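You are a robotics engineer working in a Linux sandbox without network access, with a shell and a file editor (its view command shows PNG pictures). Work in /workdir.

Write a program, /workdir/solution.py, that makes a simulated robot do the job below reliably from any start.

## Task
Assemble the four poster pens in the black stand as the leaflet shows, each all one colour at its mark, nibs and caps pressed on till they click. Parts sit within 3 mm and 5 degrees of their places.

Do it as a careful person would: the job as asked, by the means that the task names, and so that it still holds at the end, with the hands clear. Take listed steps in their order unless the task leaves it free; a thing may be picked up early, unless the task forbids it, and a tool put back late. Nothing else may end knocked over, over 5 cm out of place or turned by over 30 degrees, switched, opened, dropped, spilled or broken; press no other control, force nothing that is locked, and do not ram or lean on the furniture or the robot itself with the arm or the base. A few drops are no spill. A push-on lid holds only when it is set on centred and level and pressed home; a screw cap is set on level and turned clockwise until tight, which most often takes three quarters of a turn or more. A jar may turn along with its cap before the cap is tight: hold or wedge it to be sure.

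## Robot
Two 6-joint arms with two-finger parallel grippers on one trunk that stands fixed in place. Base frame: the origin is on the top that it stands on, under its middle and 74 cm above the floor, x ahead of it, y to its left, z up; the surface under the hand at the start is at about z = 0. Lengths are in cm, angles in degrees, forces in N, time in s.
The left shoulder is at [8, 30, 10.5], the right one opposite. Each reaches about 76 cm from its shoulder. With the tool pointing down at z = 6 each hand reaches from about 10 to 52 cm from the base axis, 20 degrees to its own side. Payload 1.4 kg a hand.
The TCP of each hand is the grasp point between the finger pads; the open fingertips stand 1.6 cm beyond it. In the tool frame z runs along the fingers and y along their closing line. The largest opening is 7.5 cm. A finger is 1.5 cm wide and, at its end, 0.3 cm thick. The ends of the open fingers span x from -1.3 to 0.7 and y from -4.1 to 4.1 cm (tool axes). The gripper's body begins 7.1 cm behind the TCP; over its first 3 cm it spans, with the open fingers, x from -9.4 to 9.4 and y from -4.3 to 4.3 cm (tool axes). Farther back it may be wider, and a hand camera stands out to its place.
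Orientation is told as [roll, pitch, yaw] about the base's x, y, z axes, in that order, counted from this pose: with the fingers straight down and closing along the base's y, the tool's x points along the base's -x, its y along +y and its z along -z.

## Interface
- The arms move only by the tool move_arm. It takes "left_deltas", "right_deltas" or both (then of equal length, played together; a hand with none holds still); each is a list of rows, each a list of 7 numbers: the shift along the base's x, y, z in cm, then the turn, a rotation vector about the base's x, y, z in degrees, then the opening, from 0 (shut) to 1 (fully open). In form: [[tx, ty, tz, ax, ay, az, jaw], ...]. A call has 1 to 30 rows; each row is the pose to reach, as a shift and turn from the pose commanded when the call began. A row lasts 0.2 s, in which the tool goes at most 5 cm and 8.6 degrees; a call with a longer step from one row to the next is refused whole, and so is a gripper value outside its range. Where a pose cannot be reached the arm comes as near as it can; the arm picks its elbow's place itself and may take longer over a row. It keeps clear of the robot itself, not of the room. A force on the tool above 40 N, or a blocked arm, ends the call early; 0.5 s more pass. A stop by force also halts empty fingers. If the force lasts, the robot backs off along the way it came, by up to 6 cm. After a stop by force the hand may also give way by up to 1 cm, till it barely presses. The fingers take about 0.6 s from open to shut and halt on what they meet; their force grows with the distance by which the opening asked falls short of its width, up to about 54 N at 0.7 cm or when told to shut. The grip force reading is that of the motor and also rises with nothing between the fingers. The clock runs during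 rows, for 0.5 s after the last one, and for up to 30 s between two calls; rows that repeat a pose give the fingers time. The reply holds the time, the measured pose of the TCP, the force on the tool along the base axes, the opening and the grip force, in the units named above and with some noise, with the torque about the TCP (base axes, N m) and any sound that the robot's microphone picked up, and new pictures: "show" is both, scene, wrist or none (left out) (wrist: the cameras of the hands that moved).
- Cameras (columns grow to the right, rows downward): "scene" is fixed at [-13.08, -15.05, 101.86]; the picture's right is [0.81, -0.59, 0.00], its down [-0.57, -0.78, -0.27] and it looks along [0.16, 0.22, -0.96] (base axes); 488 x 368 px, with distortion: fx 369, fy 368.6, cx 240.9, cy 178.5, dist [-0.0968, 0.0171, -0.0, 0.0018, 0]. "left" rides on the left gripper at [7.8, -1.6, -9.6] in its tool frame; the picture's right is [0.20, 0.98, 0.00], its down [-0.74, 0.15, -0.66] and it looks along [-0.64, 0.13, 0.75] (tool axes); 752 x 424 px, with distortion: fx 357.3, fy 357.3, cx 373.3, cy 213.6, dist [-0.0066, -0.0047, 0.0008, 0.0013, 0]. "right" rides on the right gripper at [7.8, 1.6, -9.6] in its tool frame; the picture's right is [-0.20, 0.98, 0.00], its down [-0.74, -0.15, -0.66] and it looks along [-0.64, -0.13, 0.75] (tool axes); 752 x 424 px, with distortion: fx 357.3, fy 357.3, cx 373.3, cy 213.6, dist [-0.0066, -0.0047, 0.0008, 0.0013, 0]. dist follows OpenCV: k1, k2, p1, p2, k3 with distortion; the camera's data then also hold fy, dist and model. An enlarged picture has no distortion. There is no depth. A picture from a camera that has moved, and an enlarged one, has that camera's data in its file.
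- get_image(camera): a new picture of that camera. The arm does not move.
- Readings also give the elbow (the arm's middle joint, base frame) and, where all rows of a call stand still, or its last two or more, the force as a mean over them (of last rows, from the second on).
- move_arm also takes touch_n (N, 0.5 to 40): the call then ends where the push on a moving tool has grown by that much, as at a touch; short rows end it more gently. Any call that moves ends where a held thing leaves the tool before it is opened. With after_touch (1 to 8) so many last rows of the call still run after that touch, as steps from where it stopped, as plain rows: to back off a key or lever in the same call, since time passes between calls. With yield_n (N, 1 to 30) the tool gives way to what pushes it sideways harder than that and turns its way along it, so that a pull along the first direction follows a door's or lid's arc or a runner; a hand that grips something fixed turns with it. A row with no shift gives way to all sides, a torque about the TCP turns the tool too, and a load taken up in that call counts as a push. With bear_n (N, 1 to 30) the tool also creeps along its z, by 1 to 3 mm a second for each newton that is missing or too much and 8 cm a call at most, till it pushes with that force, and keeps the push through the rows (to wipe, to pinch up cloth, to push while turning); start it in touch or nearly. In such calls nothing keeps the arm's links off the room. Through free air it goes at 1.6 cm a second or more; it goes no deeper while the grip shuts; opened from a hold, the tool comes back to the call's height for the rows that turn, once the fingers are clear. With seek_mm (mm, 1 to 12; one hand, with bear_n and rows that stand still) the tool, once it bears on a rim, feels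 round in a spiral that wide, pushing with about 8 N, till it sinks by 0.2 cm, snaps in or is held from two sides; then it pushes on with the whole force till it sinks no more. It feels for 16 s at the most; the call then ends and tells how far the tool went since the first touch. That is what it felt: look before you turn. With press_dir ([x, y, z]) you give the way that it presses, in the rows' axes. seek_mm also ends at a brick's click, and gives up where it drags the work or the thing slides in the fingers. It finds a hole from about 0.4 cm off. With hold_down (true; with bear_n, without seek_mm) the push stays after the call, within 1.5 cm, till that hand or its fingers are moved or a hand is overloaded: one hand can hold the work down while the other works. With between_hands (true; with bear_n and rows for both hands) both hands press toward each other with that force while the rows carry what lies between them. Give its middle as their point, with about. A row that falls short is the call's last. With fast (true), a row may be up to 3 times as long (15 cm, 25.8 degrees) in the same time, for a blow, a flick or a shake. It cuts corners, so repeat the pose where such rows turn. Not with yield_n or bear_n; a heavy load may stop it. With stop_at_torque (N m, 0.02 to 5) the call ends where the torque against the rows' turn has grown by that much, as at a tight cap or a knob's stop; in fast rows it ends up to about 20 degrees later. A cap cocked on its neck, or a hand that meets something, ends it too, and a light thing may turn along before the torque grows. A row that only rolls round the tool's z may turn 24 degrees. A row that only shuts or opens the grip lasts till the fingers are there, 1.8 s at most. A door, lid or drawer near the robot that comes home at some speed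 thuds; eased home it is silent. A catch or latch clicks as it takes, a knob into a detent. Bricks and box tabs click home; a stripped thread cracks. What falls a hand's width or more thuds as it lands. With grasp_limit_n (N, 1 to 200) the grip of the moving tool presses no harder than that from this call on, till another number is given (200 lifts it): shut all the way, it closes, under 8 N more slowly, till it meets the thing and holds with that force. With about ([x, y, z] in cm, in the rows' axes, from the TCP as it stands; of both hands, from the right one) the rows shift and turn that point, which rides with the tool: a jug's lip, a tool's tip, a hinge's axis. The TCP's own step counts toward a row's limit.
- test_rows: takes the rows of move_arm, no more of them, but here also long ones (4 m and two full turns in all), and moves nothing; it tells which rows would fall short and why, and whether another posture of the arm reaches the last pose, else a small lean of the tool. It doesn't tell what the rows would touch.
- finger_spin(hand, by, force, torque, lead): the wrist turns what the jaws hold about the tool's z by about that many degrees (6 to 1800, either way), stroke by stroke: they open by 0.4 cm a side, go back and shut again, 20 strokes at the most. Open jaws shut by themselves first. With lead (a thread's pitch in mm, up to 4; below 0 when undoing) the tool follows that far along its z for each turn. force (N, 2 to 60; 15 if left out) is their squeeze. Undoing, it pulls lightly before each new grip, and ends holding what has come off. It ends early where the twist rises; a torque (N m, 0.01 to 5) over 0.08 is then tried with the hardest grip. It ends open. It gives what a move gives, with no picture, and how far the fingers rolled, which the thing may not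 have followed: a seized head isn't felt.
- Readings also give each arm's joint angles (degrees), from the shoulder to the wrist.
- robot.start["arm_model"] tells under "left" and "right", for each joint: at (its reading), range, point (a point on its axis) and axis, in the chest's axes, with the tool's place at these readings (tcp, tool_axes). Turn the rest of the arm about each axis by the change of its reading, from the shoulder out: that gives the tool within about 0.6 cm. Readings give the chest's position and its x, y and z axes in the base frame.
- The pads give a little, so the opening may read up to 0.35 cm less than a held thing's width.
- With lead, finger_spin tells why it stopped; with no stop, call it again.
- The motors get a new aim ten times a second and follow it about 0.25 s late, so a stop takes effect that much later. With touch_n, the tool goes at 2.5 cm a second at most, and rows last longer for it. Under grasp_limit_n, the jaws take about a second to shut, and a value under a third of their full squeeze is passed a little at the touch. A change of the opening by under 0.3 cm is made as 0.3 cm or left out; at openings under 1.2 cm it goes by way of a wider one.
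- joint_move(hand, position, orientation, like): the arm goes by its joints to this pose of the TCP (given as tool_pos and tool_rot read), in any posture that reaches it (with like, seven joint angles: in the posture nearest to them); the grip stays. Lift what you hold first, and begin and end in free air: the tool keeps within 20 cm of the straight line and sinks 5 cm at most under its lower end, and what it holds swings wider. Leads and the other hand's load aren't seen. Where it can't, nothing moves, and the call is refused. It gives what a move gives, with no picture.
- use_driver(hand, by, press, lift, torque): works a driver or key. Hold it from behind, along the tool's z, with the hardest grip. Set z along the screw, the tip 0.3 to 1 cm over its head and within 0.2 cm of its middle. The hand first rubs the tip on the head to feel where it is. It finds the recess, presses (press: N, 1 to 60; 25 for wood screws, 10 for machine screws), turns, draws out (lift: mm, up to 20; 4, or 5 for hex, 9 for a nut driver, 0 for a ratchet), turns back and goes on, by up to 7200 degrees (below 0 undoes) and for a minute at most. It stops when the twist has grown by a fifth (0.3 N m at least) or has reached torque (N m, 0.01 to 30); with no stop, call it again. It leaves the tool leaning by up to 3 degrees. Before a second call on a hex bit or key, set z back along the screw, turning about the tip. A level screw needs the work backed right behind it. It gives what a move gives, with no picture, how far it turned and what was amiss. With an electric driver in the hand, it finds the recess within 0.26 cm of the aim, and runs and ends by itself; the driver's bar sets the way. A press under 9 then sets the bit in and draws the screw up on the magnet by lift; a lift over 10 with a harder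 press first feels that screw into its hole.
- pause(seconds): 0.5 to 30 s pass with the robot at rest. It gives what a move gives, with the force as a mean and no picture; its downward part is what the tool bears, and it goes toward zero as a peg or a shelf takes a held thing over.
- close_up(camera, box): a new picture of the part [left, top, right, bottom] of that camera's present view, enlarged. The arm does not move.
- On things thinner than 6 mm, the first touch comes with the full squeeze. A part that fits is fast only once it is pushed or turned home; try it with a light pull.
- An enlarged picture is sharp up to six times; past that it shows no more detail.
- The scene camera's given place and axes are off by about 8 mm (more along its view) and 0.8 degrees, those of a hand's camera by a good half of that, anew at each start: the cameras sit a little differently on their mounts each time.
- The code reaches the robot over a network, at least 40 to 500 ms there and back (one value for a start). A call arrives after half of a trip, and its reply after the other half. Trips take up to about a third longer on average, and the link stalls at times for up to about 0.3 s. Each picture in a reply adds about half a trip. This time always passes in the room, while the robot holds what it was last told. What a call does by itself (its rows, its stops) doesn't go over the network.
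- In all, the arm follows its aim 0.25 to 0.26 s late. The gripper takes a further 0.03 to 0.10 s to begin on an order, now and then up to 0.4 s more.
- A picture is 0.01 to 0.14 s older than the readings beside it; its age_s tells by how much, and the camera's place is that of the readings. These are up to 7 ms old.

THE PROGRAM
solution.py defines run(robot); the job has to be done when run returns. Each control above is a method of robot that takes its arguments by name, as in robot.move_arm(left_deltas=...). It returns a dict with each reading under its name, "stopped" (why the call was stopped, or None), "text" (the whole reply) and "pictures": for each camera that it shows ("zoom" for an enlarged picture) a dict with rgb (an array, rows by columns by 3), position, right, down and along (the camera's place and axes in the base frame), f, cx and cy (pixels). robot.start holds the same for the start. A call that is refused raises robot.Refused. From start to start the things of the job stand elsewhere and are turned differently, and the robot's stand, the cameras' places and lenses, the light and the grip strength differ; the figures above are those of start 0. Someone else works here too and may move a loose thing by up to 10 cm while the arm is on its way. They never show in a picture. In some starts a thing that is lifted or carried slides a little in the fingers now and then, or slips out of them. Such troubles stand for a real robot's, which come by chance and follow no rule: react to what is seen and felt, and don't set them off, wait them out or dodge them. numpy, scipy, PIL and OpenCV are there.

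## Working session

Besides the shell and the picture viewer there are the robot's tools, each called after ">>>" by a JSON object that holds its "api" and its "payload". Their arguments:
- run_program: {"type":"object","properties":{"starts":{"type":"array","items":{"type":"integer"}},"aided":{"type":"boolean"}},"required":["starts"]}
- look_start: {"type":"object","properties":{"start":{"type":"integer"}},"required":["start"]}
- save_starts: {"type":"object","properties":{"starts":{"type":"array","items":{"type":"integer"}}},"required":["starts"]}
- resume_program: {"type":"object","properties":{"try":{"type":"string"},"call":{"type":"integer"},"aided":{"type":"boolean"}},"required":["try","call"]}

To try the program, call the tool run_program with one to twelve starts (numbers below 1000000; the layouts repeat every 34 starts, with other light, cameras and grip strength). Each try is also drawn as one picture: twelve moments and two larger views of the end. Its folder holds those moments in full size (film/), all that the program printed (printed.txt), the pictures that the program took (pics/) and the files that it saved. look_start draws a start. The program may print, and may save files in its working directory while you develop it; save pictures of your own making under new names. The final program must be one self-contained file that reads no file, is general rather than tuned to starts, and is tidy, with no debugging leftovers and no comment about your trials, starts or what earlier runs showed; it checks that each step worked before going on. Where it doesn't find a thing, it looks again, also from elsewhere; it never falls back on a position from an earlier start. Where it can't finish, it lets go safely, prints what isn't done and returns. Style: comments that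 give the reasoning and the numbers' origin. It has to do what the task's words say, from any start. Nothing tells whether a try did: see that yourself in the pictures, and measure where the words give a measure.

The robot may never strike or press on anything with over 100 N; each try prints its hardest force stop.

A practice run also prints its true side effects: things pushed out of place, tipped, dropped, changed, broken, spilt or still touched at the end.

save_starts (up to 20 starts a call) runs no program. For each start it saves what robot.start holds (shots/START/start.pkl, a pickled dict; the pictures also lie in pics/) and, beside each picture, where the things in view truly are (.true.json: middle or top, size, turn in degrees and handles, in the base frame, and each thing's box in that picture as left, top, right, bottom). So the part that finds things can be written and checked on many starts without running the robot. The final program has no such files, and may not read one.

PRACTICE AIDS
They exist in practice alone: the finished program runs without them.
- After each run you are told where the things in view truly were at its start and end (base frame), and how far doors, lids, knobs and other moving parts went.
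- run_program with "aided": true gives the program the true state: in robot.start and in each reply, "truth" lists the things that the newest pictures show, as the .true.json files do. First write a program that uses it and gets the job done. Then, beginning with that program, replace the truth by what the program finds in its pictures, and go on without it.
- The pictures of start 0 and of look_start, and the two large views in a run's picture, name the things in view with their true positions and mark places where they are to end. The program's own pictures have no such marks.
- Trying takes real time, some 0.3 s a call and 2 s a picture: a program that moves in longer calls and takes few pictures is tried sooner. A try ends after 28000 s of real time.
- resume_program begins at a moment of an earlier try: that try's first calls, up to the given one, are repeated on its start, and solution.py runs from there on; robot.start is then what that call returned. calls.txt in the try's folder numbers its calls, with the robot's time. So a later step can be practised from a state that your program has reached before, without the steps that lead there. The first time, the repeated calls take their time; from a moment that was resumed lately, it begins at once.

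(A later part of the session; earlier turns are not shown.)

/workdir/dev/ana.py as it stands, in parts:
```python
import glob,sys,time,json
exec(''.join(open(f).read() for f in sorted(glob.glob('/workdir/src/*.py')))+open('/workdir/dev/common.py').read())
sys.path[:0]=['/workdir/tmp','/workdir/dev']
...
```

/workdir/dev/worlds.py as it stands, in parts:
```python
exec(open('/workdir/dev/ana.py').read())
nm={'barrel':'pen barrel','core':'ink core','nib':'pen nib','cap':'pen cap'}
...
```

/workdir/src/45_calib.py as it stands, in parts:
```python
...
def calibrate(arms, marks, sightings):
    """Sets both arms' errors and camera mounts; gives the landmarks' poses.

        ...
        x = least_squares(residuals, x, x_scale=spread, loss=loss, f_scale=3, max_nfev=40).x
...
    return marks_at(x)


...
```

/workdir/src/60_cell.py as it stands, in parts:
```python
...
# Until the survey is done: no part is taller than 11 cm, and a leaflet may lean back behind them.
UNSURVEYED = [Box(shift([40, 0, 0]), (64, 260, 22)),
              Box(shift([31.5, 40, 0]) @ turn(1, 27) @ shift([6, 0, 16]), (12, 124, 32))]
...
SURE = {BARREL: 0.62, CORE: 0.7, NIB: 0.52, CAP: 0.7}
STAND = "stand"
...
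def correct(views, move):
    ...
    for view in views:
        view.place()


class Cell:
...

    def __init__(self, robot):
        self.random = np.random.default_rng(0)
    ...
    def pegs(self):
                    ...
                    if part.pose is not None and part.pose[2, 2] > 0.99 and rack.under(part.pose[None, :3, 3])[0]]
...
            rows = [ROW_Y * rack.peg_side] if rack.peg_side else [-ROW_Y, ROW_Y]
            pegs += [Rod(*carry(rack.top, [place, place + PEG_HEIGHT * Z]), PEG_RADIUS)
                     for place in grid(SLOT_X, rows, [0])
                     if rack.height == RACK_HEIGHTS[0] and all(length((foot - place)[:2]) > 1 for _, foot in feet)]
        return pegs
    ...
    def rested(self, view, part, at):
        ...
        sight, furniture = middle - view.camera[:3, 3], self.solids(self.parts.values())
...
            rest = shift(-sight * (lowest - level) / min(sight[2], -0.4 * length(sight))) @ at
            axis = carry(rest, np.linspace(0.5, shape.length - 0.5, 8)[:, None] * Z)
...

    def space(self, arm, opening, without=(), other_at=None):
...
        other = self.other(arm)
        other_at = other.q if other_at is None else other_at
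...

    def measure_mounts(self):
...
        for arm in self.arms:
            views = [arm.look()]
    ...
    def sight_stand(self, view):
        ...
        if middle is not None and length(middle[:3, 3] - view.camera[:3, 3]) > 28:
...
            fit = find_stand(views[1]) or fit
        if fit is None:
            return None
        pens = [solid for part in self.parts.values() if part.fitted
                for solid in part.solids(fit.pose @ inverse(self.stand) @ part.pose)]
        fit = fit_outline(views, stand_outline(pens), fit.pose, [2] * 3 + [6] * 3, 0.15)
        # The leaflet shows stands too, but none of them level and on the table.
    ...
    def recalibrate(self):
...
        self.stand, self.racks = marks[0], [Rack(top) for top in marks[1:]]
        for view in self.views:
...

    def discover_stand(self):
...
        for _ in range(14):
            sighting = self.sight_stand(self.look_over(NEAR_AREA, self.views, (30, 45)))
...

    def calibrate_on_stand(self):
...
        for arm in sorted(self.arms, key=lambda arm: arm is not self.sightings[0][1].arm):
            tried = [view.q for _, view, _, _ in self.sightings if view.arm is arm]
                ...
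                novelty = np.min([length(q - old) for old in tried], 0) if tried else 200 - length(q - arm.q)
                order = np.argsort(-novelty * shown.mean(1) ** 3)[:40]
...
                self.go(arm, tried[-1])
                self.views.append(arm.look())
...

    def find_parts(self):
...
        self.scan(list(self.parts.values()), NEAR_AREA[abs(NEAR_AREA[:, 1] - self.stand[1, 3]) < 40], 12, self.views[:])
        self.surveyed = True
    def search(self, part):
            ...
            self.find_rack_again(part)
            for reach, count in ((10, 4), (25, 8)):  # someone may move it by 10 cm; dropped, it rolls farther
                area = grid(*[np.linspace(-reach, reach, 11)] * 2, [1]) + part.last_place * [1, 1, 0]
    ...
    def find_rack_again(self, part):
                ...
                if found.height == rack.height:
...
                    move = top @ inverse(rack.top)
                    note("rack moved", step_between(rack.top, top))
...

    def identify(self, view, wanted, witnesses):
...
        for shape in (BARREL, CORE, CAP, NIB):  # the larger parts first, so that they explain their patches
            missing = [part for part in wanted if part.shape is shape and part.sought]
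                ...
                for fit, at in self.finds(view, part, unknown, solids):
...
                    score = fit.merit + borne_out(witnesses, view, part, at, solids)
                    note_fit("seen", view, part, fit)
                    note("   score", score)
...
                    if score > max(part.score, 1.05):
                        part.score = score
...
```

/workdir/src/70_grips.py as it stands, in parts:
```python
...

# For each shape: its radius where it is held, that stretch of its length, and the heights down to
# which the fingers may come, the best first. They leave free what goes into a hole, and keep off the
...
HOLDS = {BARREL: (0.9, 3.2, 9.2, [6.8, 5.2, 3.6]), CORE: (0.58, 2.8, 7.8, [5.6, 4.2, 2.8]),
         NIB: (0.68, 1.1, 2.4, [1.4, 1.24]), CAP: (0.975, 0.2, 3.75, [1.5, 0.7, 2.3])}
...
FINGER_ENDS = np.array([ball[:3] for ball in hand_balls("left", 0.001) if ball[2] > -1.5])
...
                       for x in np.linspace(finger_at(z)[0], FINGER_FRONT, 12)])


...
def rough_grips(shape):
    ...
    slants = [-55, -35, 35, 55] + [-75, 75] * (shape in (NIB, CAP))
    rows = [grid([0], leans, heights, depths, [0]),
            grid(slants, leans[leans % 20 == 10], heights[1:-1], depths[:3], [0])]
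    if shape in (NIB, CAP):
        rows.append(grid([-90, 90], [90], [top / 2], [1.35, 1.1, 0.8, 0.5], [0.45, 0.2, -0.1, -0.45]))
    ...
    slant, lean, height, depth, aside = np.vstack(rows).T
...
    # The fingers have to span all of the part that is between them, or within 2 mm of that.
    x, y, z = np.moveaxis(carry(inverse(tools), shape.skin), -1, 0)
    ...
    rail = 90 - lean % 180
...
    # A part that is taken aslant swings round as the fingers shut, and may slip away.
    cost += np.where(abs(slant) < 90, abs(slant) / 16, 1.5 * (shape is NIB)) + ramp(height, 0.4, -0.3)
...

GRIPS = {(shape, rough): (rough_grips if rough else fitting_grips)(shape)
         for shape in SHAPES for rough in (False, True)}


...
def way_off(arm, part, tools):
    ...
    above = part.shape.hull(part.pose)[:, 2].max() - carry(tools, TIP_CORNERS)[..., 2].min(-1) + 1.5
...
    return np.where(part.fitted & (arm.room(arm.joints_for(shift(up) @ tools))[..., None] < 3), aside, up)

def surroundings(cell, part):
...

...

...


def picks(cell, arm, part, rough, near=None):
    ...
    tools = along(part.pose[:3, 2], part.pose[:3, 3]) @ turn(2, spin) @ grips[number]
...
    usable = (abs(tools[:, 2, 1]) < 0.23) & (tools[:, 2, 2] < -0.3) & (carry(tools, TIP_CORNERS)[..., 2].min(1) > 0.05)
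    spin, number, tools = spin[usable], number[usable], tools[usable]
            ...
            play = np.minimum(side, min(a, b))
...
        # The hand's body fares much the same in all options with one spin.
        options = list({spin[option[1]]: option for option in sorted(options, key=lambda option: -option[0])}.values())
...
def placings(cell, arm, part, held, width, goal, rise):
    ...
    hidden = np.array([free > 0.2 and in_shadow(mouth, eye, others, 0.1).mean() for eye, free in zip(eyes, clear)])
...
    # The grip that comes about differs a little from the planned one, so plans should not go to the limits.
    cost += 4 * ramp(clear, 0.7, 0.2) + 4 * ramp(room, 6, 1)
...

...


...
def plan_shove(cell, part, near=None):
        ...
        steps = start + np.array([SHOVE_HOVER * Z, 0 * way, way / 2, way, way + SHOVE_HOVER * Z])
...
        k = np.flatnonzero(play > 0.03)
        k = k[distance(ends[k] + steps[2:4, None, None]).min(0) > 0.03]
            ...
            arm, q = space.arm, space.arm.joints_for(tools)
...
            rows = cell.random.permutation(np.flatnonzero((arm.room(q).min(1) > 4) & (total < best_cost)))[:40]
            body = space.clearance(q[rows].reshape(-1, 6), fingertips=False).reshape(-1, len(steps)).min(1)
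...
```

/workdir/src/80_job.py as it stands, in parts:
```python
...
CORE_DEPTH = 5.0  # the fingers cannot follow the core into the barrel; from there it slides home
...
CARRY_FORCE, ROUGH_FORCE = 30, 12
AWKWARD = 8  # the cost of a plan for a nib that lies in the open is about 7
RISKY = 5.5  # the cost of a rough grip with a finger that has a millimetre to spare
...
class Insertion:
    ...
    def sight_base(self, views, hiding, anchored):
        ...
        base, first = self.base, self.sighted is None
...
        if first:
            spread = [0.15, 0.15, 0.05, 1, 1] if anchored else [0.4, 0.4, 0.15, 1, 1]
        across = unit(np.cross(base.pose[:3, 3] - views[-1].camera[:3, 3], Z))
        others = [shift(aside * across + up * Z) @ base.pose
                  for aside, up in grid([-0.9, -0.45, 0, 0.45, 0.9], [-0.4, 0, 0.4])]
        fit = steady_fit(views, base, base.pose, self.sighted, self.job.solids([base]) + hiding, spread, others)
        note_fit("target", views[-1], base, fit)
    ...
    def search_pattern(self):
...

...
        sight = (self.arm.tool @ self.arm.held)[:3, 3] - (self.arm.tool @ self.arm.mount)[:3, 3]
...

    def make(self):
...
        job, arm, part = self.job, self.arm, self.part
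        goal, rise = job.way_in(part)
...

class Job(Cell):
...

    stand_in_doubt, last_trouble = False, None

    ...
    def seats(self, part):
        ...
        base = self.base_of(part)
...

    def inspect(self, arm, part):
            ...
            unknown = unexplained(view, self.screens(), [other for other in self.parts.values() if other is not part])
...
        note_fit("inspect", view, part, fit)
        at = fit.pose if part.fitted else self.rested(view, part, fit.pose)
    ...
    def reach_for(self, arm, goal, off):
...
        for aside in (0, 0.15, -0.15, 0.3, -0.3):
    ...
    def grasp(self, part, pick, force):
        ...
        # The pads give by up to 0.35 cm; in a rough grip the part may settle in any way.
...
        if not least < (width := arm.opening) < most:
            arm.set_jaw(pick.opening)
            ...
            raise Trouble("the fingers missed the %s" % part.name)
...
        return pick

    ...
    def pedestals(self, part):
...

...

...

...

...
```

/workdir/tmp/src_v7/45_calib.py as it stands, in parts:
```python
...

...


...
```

```bash
cd /workdir; cat > tmp/tidy3.py <<'E'
exec(open('dev/ed.py').read())
sub('src/60_cell.py',
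'''UNSURVEYED = [Box(shift([40, 0, 0]), (64, 260, 22)), Box(shift([31.5, 40, 0]) @ turn(1, 27) @ shift([6, 0, 16]), (12, 124, 32))]
# The merit above which a fit is taken for the part; false fits seldom pass 0.4.
''','''UNSURVEYED = [Box(shift([40, 0, 0]), (64, 260, 22)),
              Box(shift([31.5, 40, 0]) @ turn(1, 27) @ shift([6, 0, 16]), (12, 124, 32))]
# The merit above which a fit is taken for the part. It is 1 for a perfect match, and under 0.4 where
# a third of both the outline and the colour is wrong. White on a grey table makes a nib's the lowest.
''',
'''class Cell:
    def __init__''','''class Cell:
    """The arms and the model of the room."""

    def __init__''',
'''            rack.peg_side = np.sign(sum(foot[1] * ((shape is CAP) - (shape is NIB)) for shape, foot in feet)) or rack.peg_side
''','''            votes = sum(foot[1] * ((shape is CAP) - (shape is NIB)) for shape, foot in feet)
            rack.peg_side = np.sign(votes) or rack.peg_side
''',
'''            pegs += [Rod(*carry(rack.top, [place, place + PEG_HEIGHT * Z]), PEG_RADIUS) for place in grid(SLOT_X, rows, [0])
''','''            pegs += [Rod(*carry(rack.top, [place, place + PEG_HEIGHT * Z]), PEG_RADIUS)
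                     for place in grid(SLOT_X, rows, [0])
''',
'''        levels = {0, *(holes or self.support(shape.hull(at)))}
        for level in sorted((level for level in levels if abs(lowest - level) < 1.2), key=lambda level: abs(lowest - level)):
''','''        levels = [level for level in {0, *(holes or self.support(shape.hull(at)))} if abs(lowest - level) < 1.2]
        for level in sorted(levels, key=lambda level: abs(lowest - level)):
''',
'''    def space(self, arm, opening, without=(), other_at=None):
''','''    def space(self, arm, opening, without=(), other_at=None):
        """The arm's free space, with the other arm where it is or at the given joint angles."""
''',
'''    def measure_mounts(self):
''','''    def measure_mounts(self):
        """Pictures of the fingers at three openings tell where each camera sits; then the arm is parked."""
''',
'''            views.append(view.arm.zoom(view.project(middle[:3, 3] + 3 * Z), length(middle[:3, 3] - view.camera[:3, 3]) / 19))
''','''            times = length(middle[:3, 3] - view.camera[:3, 3]) / 19  # as from 19 cm, where all of it is in view
            views.append(view.arm.zoom(view.project(middle[:3, 3] + 3 * Z), times))
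''',
'''        pens = [solid for part in self.parts.values() if part.fitted for solid in part.solids(fit.pose @ inverse(self.stand) @ part.pose)]
''','''        pens = [solid for part in self.parts.values() if part.fitted
                for solid in part.solids(fit.pose @ inverse(self.stand) @ part.pose)]
''',
'''        marks, misfits = calibrate(self.arms, [self.stand] + [rack.top for rack in self.racks], self.sightings)
''','''        marks = calibrate(self.arms, [self.stand] + [rack.top for rack in self.racks], self.sightings)
''',
'''            view.place()
        return misfits
''','''            view.place()
''',
'''    def discover_stand(self):
''','''    def discover_stand(self):
        """Looks over the table from one place after another till the stand shows."""
''',
'''    def calibrate_on_stand(self):
''','''    def calibrate_on_stand(self):
        """Five sightings give 30 measures for an arm's 18 unknowns."""
''',
'''                order = np.argsort(-novelty * shown.mean(1) ** 3)[:40]
                tried.append(q[min(order, key=lambda k: in_shadow(marks, marks[0] + lines[k, 0], blocking, 0.5).sum() // 2)])
''','''                order = np.argsort(-novelty * shown.mean(1) ** 3)[:40]
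                best = min(order, key=lambda k: in_shadow(marks, marks[0] + lines[k, 0], blocking, 0.5).sum() // 2)
                tried.append(q[best])
''',
'''    def find_parts(self):
''','''    def find_parts(self):
        """Looks for all parts round the stand; one that does not show is searched for when its turn comes."""
''',
'''  # a dropped part bounces and rolls some 10 to 25 cm''','''  # someone may move it by 10 cm; dropped, it rolls farther''',
'''                    top = min(found.top, found.top @ turn(2, 180), key=lambda top: angle_between(top[:3, 0], rack.top[:3, 0]))
''','''                    both_ways = found.top, found.top @ turn(2, 180)
                    top = min(both_ways, key=lambda top: angle_between(top[:3, 0], rack.top[:3, 0]))
''',
'''    def identify(self, view, wanted, witnesses):
''','''    def identify(self, view, wanted, witnesses):
        """Notes which of the wanted parts an enlarged picture shows, where and which way round."""
''',
'''                    at = next((seat for seat in self.seats(part) if at[2, 2] > 0.98 and length(seat[:3, 3] - at[:3, 3]) < 1.2), at)
''','''                    seats = self.seats(part) if at[2, 2] > 0.98 else []
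                    at = next((seat for seat in seats if length(seat[:3, 3] - at[:3, 3]) < 1.2), at)
''',
'''                    # For false finds the two merits add up to 1.1 at the most, for true ones mostly to over 1.4.
''','''                    # Of two merits of up to 1: a good one and a poor one make a lead, two good ones end the search.
''',
)
sub('src/45_calib.py',
'''gives the landmarks' poses and each sighting's misfit.''','''gives the landmarks' poses.''',
'''    return marks_at(x), length(misfits(x))
''','''    misfits(x)  # leaves the arms set to the solution
    return marks_at(x)
''')
sub('src/70_grips.py',
'''# For each shape: its radius where it is held, that stretch of its length, and the heights down to
# which the fingers may come, the best first. They leave free what goes into a hole, and keep off the nib's flange.
''','''# For each shape: its radius where it is held, that stretch of its length, and the heights down to
# which the fingers may come, the best first. They leave free what goes into a hole, and keep off the
# nib's flange.
''',
'''PAD_RIM = np.array([[x, 0, z] for z in np.linspace(1.6, -1.6, 33) for x in np.linspace(finger_at(z)[0], FINGER_FRONT, 12)])
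''','''PAD_POINTS = np.array([[x, 0, z] for z in np.linspace(1.6, -1.6, 33)
                       for x in np.linspace(finger_at(z)[0], FINGER_FRONT, 12)])
''','PAD_RIM','PAD_POINTS',
'''    rows = [grid([0], leans, heights, depths, [0]), grid(slants, leans[leans % 20 == 10], heights[1:-1], depths[:3], [0])]
''','''    rows = [grid([0], leans, heights, depths, [0]),
            grid(slants, leans[leans % 20 == 10], heights[1:-1], depths[:3], [0])]
''',
'''    tools = shift(height[:, None] * Z) @ turn(0, slant) @ turn(1, -lean) @ FINGERS_DOWN @ shift(-np.c_[aside, 0 * aside, depth])
''','''    tools = (shift(height[:, None] * Z) @ turn(0, slant) @ turn(1, -lean) @ FINGERS_DOWN
             @ shift(-np.c_[aside, 0 * aside, depth]))
''',
'''    cost = abs(rail) / 60 + 2 * ramp(abs(rail + 5), 30, 45) + ramp(depth, 0.9, 1.4) + abs(2 * height / top - 1) + abs(aside)
''','''    cost = (abs(rail) / 60 + 2 * ramp(abs(rail + 5), 30, 45) + ramp(depth, 0.9, 1.4)
            + abs(2 * height / top - 1) + abs(aside))
''',
'''GRIPS = {(shape, rough): (rough_grips if rough else fitting_grips)(shape) for shape in SHAPES for rough in (False, True)}
''','''GRIPS = {(shape, rough): (rough_grips if rough else fitting_grips)(shape)
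         for shape in SHAPES for rough in (False, True)}
''',
'''    up, aside = np.maximum(above, part.shape.sunk + 1.3)[..., None] * Z, 0.2 * Z - 3 * unit(tools[..., :3, 0] * [1, 1, 0])
''','''    up = np.maximum(above, part.shape.sunk + 1.3)[..., None] * Z
    aside = 0.2 * Z - 3 * unit(tools[..., :3, 0] * [1, 1, 0])
''',
'''    return lambda points: np.min([solid.distance(points).min(-1) - cut for solid, cut in near] + [points[..., 2].min(-1)], 0)
''','''
    def distance(points):
        return np.min([solid.distance(points).min(-1) - cut for solid, cut in near] + [points[..., 2].min(-1)], 0)

    return distance
''',
'''    usable = (abs(tools[:, 2, 1]) < 0.23) &''','''    # The closing line is level to 13 degrees, the fingers point down by 17 or more, the tips stay above the table.
    usable = (abs(tools[:, 2, 1]) < 0.23) &''',
'''            total = cost[rows] + 4 * ramp(play, 0.35, 0) + 0.5 * ramp(min(a, b), 0.65, 0.05) + 0.3 * ramp(touch, 0.15, 0)
            options += [(total[k], rows[k], openings[k], beside[k]) for k in np.flatnonzero((touch > 0.02) & (side > 0.04))]
''','''            total = (cost[rows] + 4 * ramp(play, 0.35, 0) + 0.5 * ramp(min(a, b), 0.65, 0.05)
                     + 0.3 * ramp(touch, 0.15, 0))
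            free = np.flatnonzero((touch > 0.02) & (side > 0.04))
            options += [(total[k], rows[k], openings[k], beside[k]) for k in free]
''',
'''    cost = 2 * ramp(clear, 1.8, 0.4) + 1.5 * ramp(room, 20, 4) + 3 * hidden + 1.5 * stretch(arm, goal) + abs(q[:, 0, 4]) / 90
''','''    cost = (2 * ramp(clear, 1.8, 0.4) + 1.5 * ramp(room, 20, 4) + 3 * hidden + 1.5 * stretch(arm, goal)
            + abs(q[:, 0, 4]) / 90)
''',
'''SHOVE_LENGTH, SHOVE_HOVER = 4.0, 3.5
''','''SHOVE_LENGTH, SHOVE_HOVER = 4.0, 3.5  # a small part's length; more than a lying part's height plus the arm's sag
''',
'''        play = np.min([distance(ends + steps[1])] + [solid.distance(ends + steps[1]).min(1) for solid in part.solids()], 0)
''','''        landing = ends + steps[1]
        play = np.min([distance(landing)] + [solid.distance(landing).min(1) for solid in part.solids()], 0)
''',
'''            hidden = behind_hand(carry(inverse(tools[:, 0]), part.shape.hull(part.pose)[::7]), arm.mount[:3, 3], 0).mean(1)
            total = cost + 3 * ramp(play[k], 0.25, 0) + 4 * hidden + stretch(arm, part.pose) + angle_between(hands[k, :3, 2], -Z) / 40
''','''            in_hand = carry(inverse(tools[:, 0]), part.shape.hull(part.pose)[::7])
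            hidden = behind_hand(in_hand, arm.mount[:3, 3], 0).mean(1)
            total = (cost + 3 * ramp(play[k], 0.25, 0) + 4 * hidden + stretch(arm, part.pose)
                     + angle_between(hands[k, :3, 2], -Z) / 40)
''',
)
sub('src/80_job.py','PAD_RIM','PAD_POINTS',
'''CARRY_FORCE, ROUGH_FORCE = 30, 12
''','''# A firm grip keeps a part from sliding at a rim; a gentle one does not squeeze a slanted part out.
CARRY_FORCE, ROUGH_FORCE = 30, 12
''',
'''        spread = [0.1, 0.1, 0.03, 0.3, 0.3] if not first else [0.15, 0.15, 0.05, 1, 1] if anchored else [0.4, 0.4, 0.15, 1, 1]
''','''        spread = [0.1, 0.1, 0.03, 0.3, 0.3]  # as the hand has hardly moved since the last picture
        if first:
            spread = [0.15, 0.15, 0.05, 1, 1] if anchored else [0.4, 0.4, 0.15, 1, 1]
''',
'''        others = [shift(aside * across + up * Z) @ base.pose for aside, up in grid([-0.9, -0.45, 0, 0.45, 0.9], [-0.4, 0, 0.4])]
''','''        others = [shift(aside * across + up * Z) @ base.pose
                  for aside, up in grid([-0.9, -0.45, 0, 0.45, 0.9], [-0.4, 0, 0.4])]
''',
'''        Seen from the side, a part's distance is known from its size alone: that scatters by 0.2 cm, and
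        makes the part go too far by as much. So then the spiral is drawn out along the line of sight."""''',
'''        Seen from the side, a part's distance is known from its size alone, to about 0.2 cm, and its
        shaded edges bias that by as much. So then the spiral is drawn out along the line of sight."""''',
'''    def make(self):
''','''    def make(self):
        """Carries the part over its place and lowers it in; a nib or a cap is not pressed yet."""
''',
'''class Job(Cell):
''','''class Job(Cell):
    """The steps of the assembly, and what to do when one fails."""

''',
'''        return super().seats(part) + ([shift(self.seat(part))] if base and base.fitted and part.shape is not CORE else [])
''','''        own = [shift(self.seat(part))] if base and base.fitted and part.shape is not CORE else []
        return super().seats(part) + own
''',
'''            fit = max([fit] + [found for found, _ in self.finds(view, part, unknown, solids)], key=lambda fit: fit.merit)
''','''            fits = [fit] + [found for found, _ in self.finds(view, part, unknown, solids)]
            fit = max(fits, key=lambda fit: fit.merit)
''',
'''        """Takes the fingers from where they wait to the part; if one lands on something, they try again a little aside."""''',
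'''        """Takes the waiting fingers to the part; if one lands on something, they try again a little aside."""''',
'''        least, most = (HOLDS[part.shape][0], pick.width + 0.35) if pick.rough else (pick.width - 0.38, pick.width + 0.15)
''','''        least = HOLDS[part.shape][0] if pick.rough else pick.width - 0.38
        most = pick.width + (0.35 if pick.rough else 0.15)
''',
'''        arm.part = part
        arm.held = pick.held if width > 2 * part.shape.radius + 0.1 and pick.rough else between_pads(inverse(arm.tool) @ part.pose)
''','''        lengthwise = pick.rough and width > 2 * part.shape.radius + 0.1
        arm.part, arm.held = part, pick.held if lengthwise else between_pads(inverse(arm.tool) @ part.pose)
''',
'''        others = [other.shape.hull(other.pose) for other in self.parts.values() if other.pose is not None and other is not part]
''','''        others = [other.shape.hull(other.pose) for other in self.parts.values()
                  if other.pose is not None and other is not part]
''',
'''        worth = np.minimum(room, part.shape.length / 2 + 5) - abs(spots[:, 0] - 22) / 6 - [stretch(arm, shift(spot)) for spot in spots]
''','''        worth = (np.minimum(room, part.shape.length / 2 + 5) - abs(spots[:, 0] - 22) / 6
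                 - [stretch(arm, shift(spot)) for spot in spots])
''',
'''                cost = cost / 3 + lift + length(spot - arm.tool[:3, 3]) / 60 + 5 * (shape is CORE and tilt == 0)  # it topples easily
                options += [(cost + self.random.uniform(0, 1.5) * (tilt > 0) - spot[2] / 4, goal, tool, cost)] * int(cost < np.inf)
''','''                topples = shape is CORE and tilt == 0
                cost = cost / 3 + lift + length(spot - arm.tool[:3, 3]) / 60 + 5 * topples
                rank = cost + self.random.uniform(0, 1.5) * (tilt > 0) - spot[2] / 4
                if cost < np.inf:
                    options.append((rank, goal, tool, cost))
''',
'''            part.pose, part.tried, arm.part = goal, [], None
            best = min(best, (cost + min(plan(self, part, self.way_in(part))[1], 25), goal, tool), key=lambda option: option[0])
''','''            # Each way is judged by the best grip that the part would offer from there.
            part.pose, part.tried, arm.part = goal, [], None
            onward = min(plan(self, part, self.way_in(part))[1], 25)
            best = min(best, (cost + onward, goal, tool), key=lambda option: option[0])
''',
'''        cost, goal, tool = best
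''','''        _, goal, tool = best
''','''goal[:3, 2], cost, (tool''','''goal[:3, 2], best[0], (tool''',
'''    def release(self, arm):
''','''    def release(self, arm):
        """Opens the fingers, with most of the command's lead taken back so that the hand does not jump."""
''',
'''        parts = [self.parts[shape, colour] for colour in range(4) if all(self.done(self.parts[s, colour]) for s in before)]
''','''        parts = [self.parts[shape, colour] for colour in range(4)
                 if all(self.done(self.parts[earlier, colour]) for earlier in before)]
''',
'''    def work(self):
        for step in (self.measure_mounts, self.discover_stand, self.calibrate_on_stand, self.find_furniture, self.find_parts):
''','''    def work(self):
        """Surveys the table, then takes the leaflet's four steps."""
        survey = self.measure_mounts, self.discover_stand, self.calibrate_on_stand, self.find_furniture, self.find_parts
        for step in survey:
''',
'''def run(robot):
''','''def run(robot):
    """Assembles the pens, and ends with both hands empty and folded away."""
''')
E
python3 tmp/tidy3.py && python3 dev/final.py tmp/final.py; awk 'length>120' tmp/final.py; grep -n "recalibrate()" src/*.py
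```

```text
unused local finger_outline _at
undefined set()
2718 lines; over 120: 0 over 130: 0 max 120
src/60_cell.py:234:                self.recalibrate()
src/60_cell.py:262:                    self.recalibrate()
src/60_cell.py:281:        self.recalibrate()
```

```bash
cd /workdir; python3 - <<'E'
exec(open('dev/ed.py').read())
sub('src/60_cell.py','''It is 1 for a perfect match, and under 0.4 where
# a third of both the outline and the colour is wrong. White on a grey table makes a nib's the lowest.''','''It is 1 for a perfect match, and 0.45 where a
# third of both the outline and the colour is wrong. A nib, white on a grey table, is the hardest to see.''')
sub('src/80_job.py','''        Seen from the side, a part's distance is known from its size alone, to about 0.2 cm, and its
        shaded edges bias that by as much. So then the spiral is drawn out along the line of sight."""''',
'''        Seen from the side, a part's distance is known from its size alone: to about 0.2 cm, with a bias
        of as much that takes it too far. So then the spiral is drawn out along the line of sight."""''')
E
cat > tmp/eq.py <<'E'
import sys,hashlib
srcdir=sys.argv[1]
exec(open('/workdir/dev/ana.py').read().replace("/workdir/src/",srcdir+"/"))
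exec(open('/workdir/dev/worlds.py').read().split('\n',1)[1])
def h(*a): return hashlib.md5(np.round(np.concatenate([np.ravel(np.asarray(x,float)) for x in a]),5).tobytes()).hexdigest()[:8]
for run_ in ('037_start111','036_start94'):
    cell,D=load('/workdir/runs/%s/state.pkl'%run_);c=pickle.load(open('/workdir/runs/%s/survey.pkl'%run_,'rb'))['calib'];set_calib(cell,c);cell.surveyed=True
    for v in cell.views: v.place()
    V=cell.views[:18]
    print('racks',h(*[r.top for r in find_racks(V,cell.screens())]),'leaf',h(find_leaflet(V,cell.random).pose),'pegs',len(cell.pegs()))
    S=[]
    for v in V[:12]:
        v.arm.zoom=lambda *a,v=v:v
        s=cell.sight_stand(v)
        if s: S.append(s)
    cell.sightings=S;cell.recalibrate();print('cal',len(S),h(cell.stand,*[a.errors for a in cell.arms]));set_calib(cell,c)
    arms={a.side:a for a in cell.arms}
    for p in cell.parts.values(): p.pose=None;p.sought=True
    for sh in D['shots'][:3]: cell.identify(unpack(sh[0],arms),list(cell.parts.values()),V)
    print('ident',h(*[p.pose for p in cell.parts.values() if p.pose is not None],[p.score for p in cell.parts.values()]))
cell=world(27)
for p in cell.parts.values():
    if p.pose[2,2]<.9 and p.shape is NIB:
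        s=plan_shove(cell,p);print('shove',p.name,s and h(s[1],s[2]))
E
(python3 tmp/eq.py /workdir/tmp/src_v7 > tmp/eq_a.txt 2>&1 & python3 tmp/eq.py /workdir/src > tmp/eq_b.txt 2>&1; wait); cat tmp/eq_a.txt; echo; cat tmp/eq_b.txt; (timeout 280 python3 tmp/c5.py 9 18 21 > tmp/c5_a2.txt 2>&1 &  timeout 280 python3 tmp/c5.py 27 5 > tmp/c5_b2.txt 2>&1; wait); cat tmp/c5_a2.txt tmp/c5_b2.txt
```

```text
racks a7e952ba leaf 457e66f4 pegs 4
cal 11 8bf0819c
ident a2ddea02
racks 123885c8 leaf 67e90087 pegs 3
cal 10 4707062a
ident e2d0fad4
shove red nib 00d4f6c6
shove yellow nib 1fedf9ed
shove green nib d20e2fa1
shove blue nib b2b4b2f7

racks a7e952ba leaf 457e66f4 pegs 4
cal 11 8bf0819c
ident a2ddea02
racks 123885c8 leaf 67e90087 pegs 3
cal 10 4707062a
ident e2d0fad4
shove red nib 00d4f6c6
shove yellow nib 1fedf9ed
shove green nib d20e2fa1
shove blue nib b2b4b2f7
9 49s ynib:l43 7.1+0.6 | bnib:Rl-110(1.4)^7>(26,-2) l-59 5.8+0.8 | gnib:NOGRIP
18 37s ynib:Rl100(2.4)^6>(23,1) l67 4.4+2.3 | rcap:Rl90(0.1)^12>(17,66 rack) l61 3.7+2.5
21 67s rnib:Rl70(1.6)^7>(23,-9) r73 4.5+4.4 | gnib:Rl-100(1.8)^17>(17,57 rack) l-47 4.7+2.3 | gcap:Rl90(0.5)^23>(20,54 rack) l43 3.5+2.4
27 90s rnib:r73 4.1+3.3 | gnib:Rl90(1.6)^19>(21,54 rack) l67 4.0+1.9 | bnib:Rl90(0.2)^34>(21,55 rack) l61 4.4+0.9 | ynib:NOGRIP | ycap:Rl90(0.2)^26>(18,57 rack) Sl55(2.5)^8>(19,55 rack up) l19 0.3+1.4
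5 46s rnib:Rr110(0.5)^5>(13,-19) r73 4.1+4.5 | bnib:Rl-100(3.7)^17>(20,43 rack) l67 4.3+2.6 | ycap:Sl-47(3.3)^34>(19,45 rack up) l19 0.3+2.5
```

```bash
cd /workdir; python3 - <<'E'
exec(open('dev/ed.py').read())
sub('src/80_job.py','''        except (Trouble, ValueError) as trouble:  # the latter from a fit to a picture that shows too little
''','''        except (Trouble, ValueError, IndexError, cv2.error) as trouble:  # the others: a picture shows too little
''')
E
python3 dev/final.py; python3 -m py_compile solution.py && grep -n "print(\|open(\|note\|dump\|traceback\|truth" solution.py; grep -n -i "trial\|start [0-9]\|layout\|runs\b\|showed\|seldom\|mostly" solution.py; cp -r src tmp/src_v8; cp solution.py tmp/final_v8.py; head -30 solution.py; free -m | head -2
```

```text
unused local finger_outline _at
undefined set()
2718 lines; over 120: 0 over 130: 0 max 120
2628:        """After a trouble: notes what has slipped out, and lifts the hands off the work."""
2707:            print("Nothing is assembled: %s." % self.last_trouble)
2709:            print("Not done: the %s (%s)." % (part.name, part.trouble or "the step before it is not done"))
2711:            print("All four pens are assembled.")
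2644:        """Runs a step; after a trouble the hands are made safe, and False is given."""
"""Assembles four poster pens in their stand, in the leaflet's order: barrels, cores, nibs, caps.

The fingertips lie millimetres and degrees from where the joints' readings put them, and the parts
fit with about a millimetre of play. So everything is measured with the hand cameras:

1. Each camera's place on its hand is found from the fingers in its own pictures.
2. The stand is sought; pictures of it from many postures calibrate both arms.
3. The leaflet, the racks and the sixteen parts are found by fitting their outlines to the pictures.
4. For each part a grip is planned that leaves room both to take it and to put it in. A part that
   lies awkwardly is first put down elsewhere, or shoved into the open.
5. The held part and its place are measured in one picture, so that the arm's errors cancel. The part
   is lowered in small steps; a nib or a cap is then pressed till the microphone hears it snap.

Each step is checked, by the grip's width, the depth reached, the sound or a picture. One that fails
raises Trouble; the part is then looked for anew and the step is tried again.

Lengths are in cm, angles in degrees and forces in N. A cost only ranks options: its weights are set
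by hand, about 1 for a slight drawback and 4 or more for one that may spoil the step.
"""

import contextlib
import dataclasses
import functools
import itertools

import cv2
import numpy as np
from scipy.optimize import least_squares
from scipy.spatial import KDTree
from scipy.spatial.transform import Rotation
               total        used        free      shared  buff/cache   available
Mem:            3987         409        3373          13         462        3577
```

>>> {"api": "run_program", "payload": {"starts": [204,205,206,207,208,209,210,211]}}

```text
start 204: the program ran to its end; ended at 1629 s after 900 calls; force stops 0; side effects: none; picture: runs/038_start204/film.png
truly, at the start (base frame, cm): iron pen stand middle [18.3, 9.3, 1.9], turned 6.0 degrees; red pen barrel middle [22.2, 33.9, 5.2], turned -84.0 degrees; red ink core middle [16.5, 38.3, 4.6], turned -84.0 degrees; yellow pen barrel middle [21.1, 43.8, 5.2], turned -84.0 degrees; yellow ink core middle [17.6, 28.3, 4.6], turned -84.0 degrees; green pen barrel middle [22.8, 28.9, 5.2], turned -84.0 degrees; green ink core middle [15.9, 43.2, 4.6], turned -84.0 degrees; blue pen barrel middle [21.6, 38.8, 5.2], turned -84.0 degrees; blue ink core middle [17.0, 33.3, 4.6], turned -84.0 degrees; yellow pen nib middle [16.4, -9.0, 2.7], turned -90.0 degrees; yellow pen cap middle [21.6, -14.0, 3.4], turned -90.0 degrees; green pen cap middle [21.6, -19.0, 3.4], turned -90.0 degrees; blue pen cap middle [21.6, -9.0, 3.4], turned -90.0 degrees; pen set leaflet middle [42.5, 17.4, 13.3], turned -85.0 degrees; barrel rack middle [19.3, 36.1, 1.2], turned -84.0 degrees; teal t-shirt middle [43.3, -48.0, 3.0], its own corners (two of the hem, then the upper outer ends) [[35.6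, -45.9, 0.2], [42.2, -50.9, 0.5], [42.1, -56.6, 0.1], [37.8, -39.1, 0.1]], the middle of its top edge [53.2, -50.5, 0.9], 18% lying open
truly, at the end (base frame, cm): iron pen stand middle [18.3, 9.3, 1.9], turned 6.0 degrees; red pen barrel middle [10.7, 8.9, 5.6], turned 171.0 degrees; yellow pen barrel middle [15.7, 9.5, 5.6], turned -159.0 degrees; green pen barrel middle [20.7, 10.0, 5.6], turned -159.0 degrees; blue pen barrel middle [25.7, 10.5, 5.6], turned -147.0 degrees; red pen nib middle [10.7, 8.9, 11.5], turned -92.0 degrees; red pen cap middle [10.7, 8.9, 12.5], turned -87.0 degrees; yellow pen nib middle [15.7, 9.5, 11.5], turned -150.0 degrees; yellow pen cap middle [15.7, 9.5, 12.5], turned -25.0 degrees; green pen nib middle [20.7, 10.0, 11.5], turned 74.0 degrees; green pen cap middle [20.7, 10.0, 12.5], turned -52.0 degrees; blue pen nib middle [25.7, 10.5, 11.5], turned -32.0 degrees; blue pen cap middle [25.7, 10.5, 12.5], turned -105.0 degrees; barrel rack middle [19.3, 36.1, 1.2], turned -84.0 degrees
All four pens are assembled.

start 205: the program ran to its end; ended at 1448 s after 874 calls; force stops 0; side effects: none; picture: runs/038_start205/film.png
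truly, at the start (base frame, cm): iron pen stand middle [21.7, 10.8, 1.9], turned -40.0 degrees; red pen barrel middle [21.6, 33.0, 5.2], turned -90.0 degrees; red ink core middle [16.4, 38.0, 4.6], turned -90.0 degrees; yellow pen barrel middle [21.6, 43.0, 5.2], turned -90.0 degrees; yellow ink core middle [16.4, 28.0, 4.6], turned -90.0 degrees; green pen barrel middle [21.6, 28.0, 5.2], turned -90.0 degrees; green ink core middle [16.4, 43.0, 4.6], turned -90.0 degrees; blue pen barrel middle [21.6, 38.0, 5.2], turned -90.0 degrees; blue ink core middle [16.4, 33.0, 4.6], turned -90.0 degrees; red pen cap middle [22.8, -3.8, 3.4], turned -91.0 degrees; yellow pen nib middle [17.4, -8.7, 2.7], turned -91.0 degrees; yellow pen cap middle [22.5, -13.8, 3.4], turned -91.0 degrees; green pen nib middle [13.5, -2.9, 0.7], turned 67.0 degrees; blue pen nib middle [12.0, -14.9, 0.7], turned -140.0 degrees; blue pen cap middle [24.0, -9.6, 2.4], turned 122.0 degrees; barrel rack middle [19.0, 35.5, 1.2], turned -90.0 degrees
truly, at the end (base frame, cm): iron pen stand middle [21.7, 10.8, 1.9], turned -40.0 degrees; red pen barrel middle [16.2, 16.0, 5.6], turned -174.0 degrees; yellow pen barrel middle [20.0, 12.8, 5.6], turned -113.0 degrees; green pen barrel middle [23.9, 9.6, 5.6], turned -120.0 degrees; blue pen barrel middle [27.7, 6.3, 5.6], turned -170.0 degrees; red pen cap middle [16.2, 16.0, 12.5], turned -127.0 degrees; yellow pen cap middle [20.0, 12.8, 12.5], turned -10.0 degrees; green pen nib middle [23.9, 9.6, 11.5], turned 81.0 degrees; green pen cap middle [23.9, 9.6, 12.5], turned -126.0 degrees; blue pen nib middle [27.7, 6.3, 11.5], turned -122.0 degrees; blue pen cap middle [27.7, 6.3, 12.5], turned -129.0 degrees; barrel rack middle [19.0, 35.5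, 1.2], turned -90.0 degrees
All four pens are assembled.

start 206: the program ran to its end; ended at 1818 s after 955 calls; force stops 0; side effects: none; picture: runs/038_start206/film.png
truly, at the start (base frame, cm): iron pen stand middle [14.3, 14.6, 1.9], turned -174.0 degrees; red pen barrel middle [21.6, 43.0, 5.2], turned -90.0 degrees; red ink core middle [16.4, 48.0, 4.6], turned -90.0 degrees; yellow pen barrel middle [21.6, 53.0, 5.2], turned -90.0 degrees; yellow ink core middle [16.4, 38.0, 4.6], turned -90.0 degrees; green pen barrel middle [21.6, 38.0, 5.2], turned -90.0 degrees; green ink core middle [16.4, 53.0, 4.6], turned -90.0 degrees; blue pen barrel middle [21.6, 48.0, 5.2], turned -90.0 degrees; blue ink core middle [16.4, 43.0, 4.6], turned -90.0 degrees; red pen nib middle [16.7, -9.1, 2.7], turned -90.0 degrees; yellow pen nib middle [16.7, 0.9, 2.7], turned -90.0 degrees; yellow pen cap middle [21.9, -4.2, 3.4], turned -90.0 degrees; green pen nib middle [11.8, 4.4, 0.7], turned 165.0 degrees; green pen cap middle [24.1, -14.1, 1.0], turned -107.0 degrees; blue pen nib middle [16.7, -4.1, 2.7], turned -90.0 degrees; blue pen cap middle [27.1, -0.7, 1.0], turned 3.0 degrees
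truly, at the end (base frame, cm): iron pen stand middle [14.3, 14.6, 1.9], turned -174.0 degrees; red pen barrel middle [21.8, 14.9, 5.6], turned -129.0 degrees; yellow pen barrel middle [16.8, 14.5, 5.6], turned -148.0 degrees; green pen barrel middle [11.9, 13.9, 5.6], turned -142.0 degrees; blue pen barrel middle [6.9, 13.4, 5.6], turned -159.0 degrees; red pen nib middle [21.8, 14.9, 11.5], turned -125.0 degrees; red pen cap middle [21.8, 14.9, 12.5], turned -42.0 degrees; yellow pen cap middle [16.8, 14.5, 12.5], turned -124.0 degrees; green pen cap middle [11.9, 13.9, 12.5], turned -134.0 degrees; blue pen cap middle [6.9, 13.4, 12.5], turned 64.0 degrees; barrel rack middle [19.0, 45.5, 1.2], turned -90.0 degrees
All four pens are assembled.

start 207: the program ran to its end; ended at 2012 s after 1149 calls; force stops 0; side effects: none; picture: runs/038_start207/film.png
truly, at the start (base frame, cm): iron pen stand middle [19.9, 14.6, 1.9], turned -177.0 degrees; red pen barrel middle [21.6, 43.0, 5.2], turned -90.0 degrees; red ink core middle [16.4, 48.0, 4.6], turned -90.0 degrees; yellow pen barrel middle [21.6, 53.0, 5.2], turned -90.0 degrees; yellow ink core middle [16.4, 38.0, 4.6], turned -90.0 degrees; green pen barrel middle [21.6, 38.0, 5.2], turned -90.0 degrees; green ink core middle [16.4, 53.0, 4.6], turned -90.0 degrees; blue pen barrel middle [21.6, 48.0, 5.2], turned -90.0 degrees; blue ink core middle [16.4, 43.0, 4.6], turned -90.0 degrees; red pen nib middle [15.3, -12.2, 0.7], turned -121.0 degrees; red pen cap middle [19.6, 10.0, 1.0], turned 91.0 degrees; yellow pen nib middle [16.4, 1.0, 2.7], turned -90.0 degrees; yellow pen cap middle [21.6, -4.0, 3.4], turned -90.0 degrees; green pen nib middle [11.9, 7.3, 0.7],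 turned -45.0 degrees; green pen cap middle [26.4, -10.4, 1.0], turned -29.0 degrees; blue pen nib middle [12.7, -5.2, 0.7], turned -137.0 degrees
truly, at the end (base frame, cm): iron pen stand middle [19.9, 14.6, 1.9], turned -177.0 degrees; red pen barrel middle [27.4, 14.6, 5.6], turned -118.0 degrees; yellow pen barrel middle [22.4, 14.3, 5.6], turned -125.0 degrees; green pen barrel middle [17.4, 14.1, 5.6], turned -154.0 degrees; blue pen barrel middle [12.5, 13.8, 5.6], turned -156.0 degrees; red pen nib middle [27.4, 14.6, 11.5], turned -114.0 degrees; red pen cap middle [27.4, 14.6, 12.5], turned 79.0 degrees; yellow pen nib middle [22.4, 14.3, 11.5], turned -141.0 degrees; yellow pen cap middle [22.4, 14.3, 12.5], turned -132.0 degrees; green pen nib middle [17.4, 14.1, 11.5], turned 173.0 degrees; green pen cap middle [17.4, 14.1, 12.5], turned -102.0 degrees; blue pen cap middle [12.5, 13.8, 12.5], turned -143.0 degrees; barrel rack middle [19.0, 45.5, 1.2], turned -90.0 degrees
All four pens are assembled.

start 208: the program ran to its end; ended at 1479 s after 862 calls; force stops 0; side effects: none; picture: runs/038_start208/film.png
truly, at the start (base frame, cm): iron pen stand middle [24.0, 11.9, 1.9], turned 79.0 degrees; red pen barrel middle [21.6, 33.0, 5.2], turned -90.0 degrees; red ink core middle [16.4, 38.0, 4.6], turned -90.0 degrees; yellow pen barrel middle [21.6, 43.0, 5.2], turned -90.0 degrees; yellow ink core middle [16.4, 28.0, 4.6], turned -90.0 degrees; green pen barrel middle [21.6, 28.0, 5.2], turned -90.0 degrees; green ink core middle [16.4, 43.0, 4.6], turned -90.0 degrees; blue pen barrel middle [21.6, 38.0, 5.2], turned -90.0 degrees; blue ink core middle [16.4, 33.0, 4.6], turned -90.0 degrees; red pen nib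 middle [16.4, -19.0, 2.7], turned -90.0 degrees; yellow pen nib middle [16.4, -9.0, 2.7], turned -90.0 degrees; yellow pen cap middle [21.6, -14.0, 3.4], turned -90.0 degrees; green pen nib middle [16.4, -4.0, 2.7], turned -90.0 degrees; blue pen nib middle [12.3, -14.4, 0.7], turned 90.0 degrees; barrel rack middle [19.0, 35.5, 1.2], turned -90.0 degrees; teal t-shirt middle [43.3, -48.0, 3.0], its own corners (two of the hem, then the upper outer ends) [[35.6, -45.9, 0.2], [42.2, -50.9, 0.5], [42.1, -56.6, 0.1], [37.8, -39.1, 0.1]], the middle of its top edge [53.2, -50.5, 0.9], 18% lying open
truly, at the end (base frame, cm): iron pen stand middle [24.0, 11.9, 1.9], turned 79.0 degrees; red pen barrel middle [22.1, 4.7, 5.6], turned -176.0 degrees; yellow pen barrel middle [23.0, 9.6, 5.6], turned -167.0 degrees; green pen barrel middle [24.1, 14.4, 5.6], turned -133.0 degrees; blue pen barrel middle [25.1, 19.3, 5.6], turned -162.0 degrees; red pen nib middle [22.1, 4.7, 11.5], turned -11.0 degrees; red pen cap middle [22.1, 4.7, 12.5], turned -144.0 degrees; yellow pen nib middle [23.0, 9.6, 11.5], turned -138.0 degrees; yellow pen cap middle [23.0, 9.6, 12.5], turned 5.0 degrees; green pen nib middle [24.1, 14.4, 11.5], turned -142.0 degrees; green pen cap middle [24.1, 14.4, 12.5], turned 161.0 degrees; blue pen nib middle [25.1, 19.3, 11.5], turned -62.0 degrees; blue pen cap middle [25.1, 19.3, 12.5], turned -106.0 degrees; barrel rack middle [19.0, 35.5, 1.2], turned -90.0 degrees
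All four pens are assembled.

start 209: the program ran to its end; ended at 1659 s after 884 calls; force stops 0; side effects: none; picture: runs/038_start209/film.png
truly, at the start (base frame, cm): iron pen stand middle [17.9, 23.0, 1.9], turned -105.0 degrees; red pen barrel middle [21.6, 43.0, 5.2], turned -90.0 degrees; red ink core middle [16.4, 48.0, 4.6], turned -90.0 degrees; yellow pen barrel middle [21.6, 53.0, 5.2], turned -90.0 degrees; yellow ink core middle [16.4, 38.0, 4.6], turned -90.0 degrees; green pen barrel middle [21.6, 38.0, 5.2], turned -90.0 degrees; green ink core middle [16.4, 53.0, 4.6], turned -90.0 degrees; blue pen barrel middle [21.6, 48.0, 5.2], turned -90.0 degrees; blue ink core middle [16.4, 43.0, 4.6], turned -90.0 degrees; red pen nib middle [11.6, -10.5, 0.7], turned 160.0 degrees; red pen cap middle [21.6, 6.0, 3.4], turned -90.0 degrees; yellow pen nib middle [16.4, 1.0, 2.7], turned -90.0 degrees; yellow pen cap middle [29.4, -6.4, 1.0], turned 166.0 degrees; green pen nib middle [16.4, 6.0, 2.7], turned -90.0 degrees; green pen cap middle [18.9, -13.7, 1.0], turned -96.0 degrees; blue pen nib middle [12.9, -3.8, 0.7], turned 135.0 degrees
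truly, at the end (base frame, cm): iron pen stand middle [17.9, 23.0, 1.9], turned -105.0 degrees; red pen barrel middle [20.3, 30.1, 5.6], turned -80.0 degrees; yellow pen barrel middle [18.9, 25.3, 5.6], turned -94.0 degrees; green pen barrel middle [17.6, 20.5, 5.6], turned -111.0 degrees; blue pen barrel middle [16.4, 15.6, 5.6], turned -121.0 degrees; red pen nib middle [20.3, 30.1, 11.5], turned -88.0 degrees; red pen cap middle [20.3, 30.1, 12.5], turned -57.0 degrees; yellow pen nib middle [18.9, 25.3, 11.5], turned -104.0 degrees; yellow pen cap middle [18.9, 25.3, 12.5], turned 126.0 degrees; green pen nib middle [17.6, 20.5, 11.5], turned -112.0 degrees; green pen cap middle [17.6, 20.5, 12.5], turned -113.0 degrees; blue pen cap middle [16.4, 15.6, 12.5], turned -137.0 degrees; barrel rack middle [19.0, 45.5, 1.2], turned -90.0 degrees
All four pens are assembled.

start 210: the program ran to its end; ended at 3329 s after 1337 calls; force stops 0; side effects: none; picture: runs/038_start210/film.png
truly, at the start (base frame, cm): iron pen stand middle [21.2, 10.5, 1.9], turned -51.0 degrees; red pen barrel middle [22.4, 33.4, 5.2], turned -86.0 degrees; red ink core middle [16.9, 38.0, 4.6], turned -86.0 degrees; yellow pen barrel middle [21.7, 43.3, 5.2], turned -86.0 degrees; yellow ink core middle [17.6, 28.0, 4.6], turned -86.0 degrees; green pen barrel middle [22.8, 28.4, 5.2], turned -86.0 degrees; green ink core middle [16.6, 43.0, 4.6], turned -86.0 degrees; blue pen barrel middle [22.1, 38.4, 5.2], turned -86.0 degrees; blue ink core middle [17.3, 33.0, 4.6], turned -86.0 degrees; red pen nib middle [16.4, -19.0, 2.7], turned -90.0 degrees; yellow pen nib middle [16.4, -9.0, 2.7], turned -90.0 degrees; green pen nib middle [12.8, -1.4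, 0.7], turned 132.0 degrees; blue pen nib middle [16.4, -14.0, 2.7], turned -90.0 degrees; barrel rack middle [19.7, 35.7, 1.2], turned -86.0 degrees; pen set leaflet middle [43.5, 15.5, 13.3], turned -91.0 degrees; teal t-shirt middle [43.3, -48.0, 3.0], its own corners (two of the hem, then the upper outer ends) [[35.6, -45.9, 0.2], [42.2, -50.9, 0.5], [42.1, -56.6, 0.1], [37.8, -39.1, 0.1]], the middle of its top edge [53.2, -50.5, 0.9], 18% lying open
truly, at the end (base frame, cm): iron pen stand middle [21.2, 10.5, 1.9], turned -51.0 degrees; yellow pen barrel middle [19.9, 12.6, 5.6], turned -118.0 degrees; green pen barrel middle [23.1, 8.8, 5.6], turned -135.0 degrees; blue pen barrel middle [26.3, 4.9, 5.6], turned -125.0 degrees; red pen nib middle [16.7, 16.6, 11.5], turned 8.0 degrees; red pen cap middle [33.1, -7.7, 1.0], turned 19.0 degrees; yellow pen cap middle [19.9, 12.6, 12.5], turned -146.0 degrees; green pen cap middle [23.1, 8.8, 12.5], turned 96.0 degrees; blue pen cap middle [26.3, 4.9, 12.5], turned -140.0 degrees; barrel rack middle [19.6, 35.7, 1.2], turned -86.0 degrees; teal t-shirt middle [43.3, -48.0, 3.0], its own corners (two of the hem, then the upper outer ends) [[35.6, -45.9, 0.2], [42.2, -50.9, 0.5], [42.1, -56.6, 0.1], [37.8, -39.1, 0.1]], the middle of its top edge [53.2, -50.5, 0.9], 18% lying open
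Not done: the red cap (the red cap is nowhere to be seen).

start 211: the program ran to its end; ended at 1952 s after 912 calls; force stops 0; side effects: none; picture: runs/038_start211/film.png
truly, at the start (base frame, cm): iron pen stand middle [17.3, 12.3, 1.9], turned 25.0 degrees; red pen barrel middle [22.1, 33.8, 5.2], turned -84.0 degrees; red ink core middle [16.4, 38.2, 4.6], turned -84.0 degrees; yellow pen barrel middle [21.1, 43.7, 5.2], turned -84.0 degrees; yellow ink core middle [17.4, 28.3, 4.6], turned -84.0 degrees; green pen barrel middle [22.6, 28.8, 5.2], turned -84.0 degrees; blue pen barrel middle [21.6, 38.7, 5.2], turned -84.0 degrees; blue ink core middle [16.9, 33.2, 4.6], turned -84.0 degrees; red pen cap middle [19.9, 4.9, 1.0], turned -94.0 degrees; yellow pen nib middle [16.4, -9.0, 2.7], turned -90.0 degrees; yellow pen cap middle [21.6, -14.0, 3.4], turned -90.0 degrees; green pen nib middle [11.5, 0.5, 0.7], turned 153.0 degrees; blue pen nib middle [16.4, -14.0, 2.7], turned -90.0 degrees; blue pen cap middle [19.9, -6.6, 2.4], turned -139.0 degrees; barrel rack middle [19.2, 36.0, 1.2], turned -84.0 degrees; pen set leaflet middle [41.5, 15.6, 13.3], turned -91.0 degrees
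truly, at the end (base frame, cm): iron pen stand middle [17.3, 12.3, 1.9], turned 25.0 degrees; red pen barrel middle [10.4, 9.5, 5.6], turned 158.0 degrees; yellow pen barrel middle [14.9, 11.6, 5.6], turned -144.0 degrees; green pen barrel middle [19.4, 13.7, 5.6], turned -150.0 degrees; blue pen barrel middle [23.9, 15.9, 5.6], turned -139.0 degrees; red pen cap middle [10.4, 9.5, 12.5], turned -69.0 degrees; yellow pen cap middle [14.9, 11.6, 12.5], turned -3.0 degrees; green pen cap middle [19.4, 13.7, 12.5], turned -82.0 degrees; blue pen nib middle [23.9, 15.9, 11.5], turned -26.0 degrees; blue pen cap middle [23.9, 15.9, 12.5], turned -82.0 degrees; barrel rack middle [19.2, 36.0, 1.2], turned -84.0 degrees
All four pens are assembled.
```

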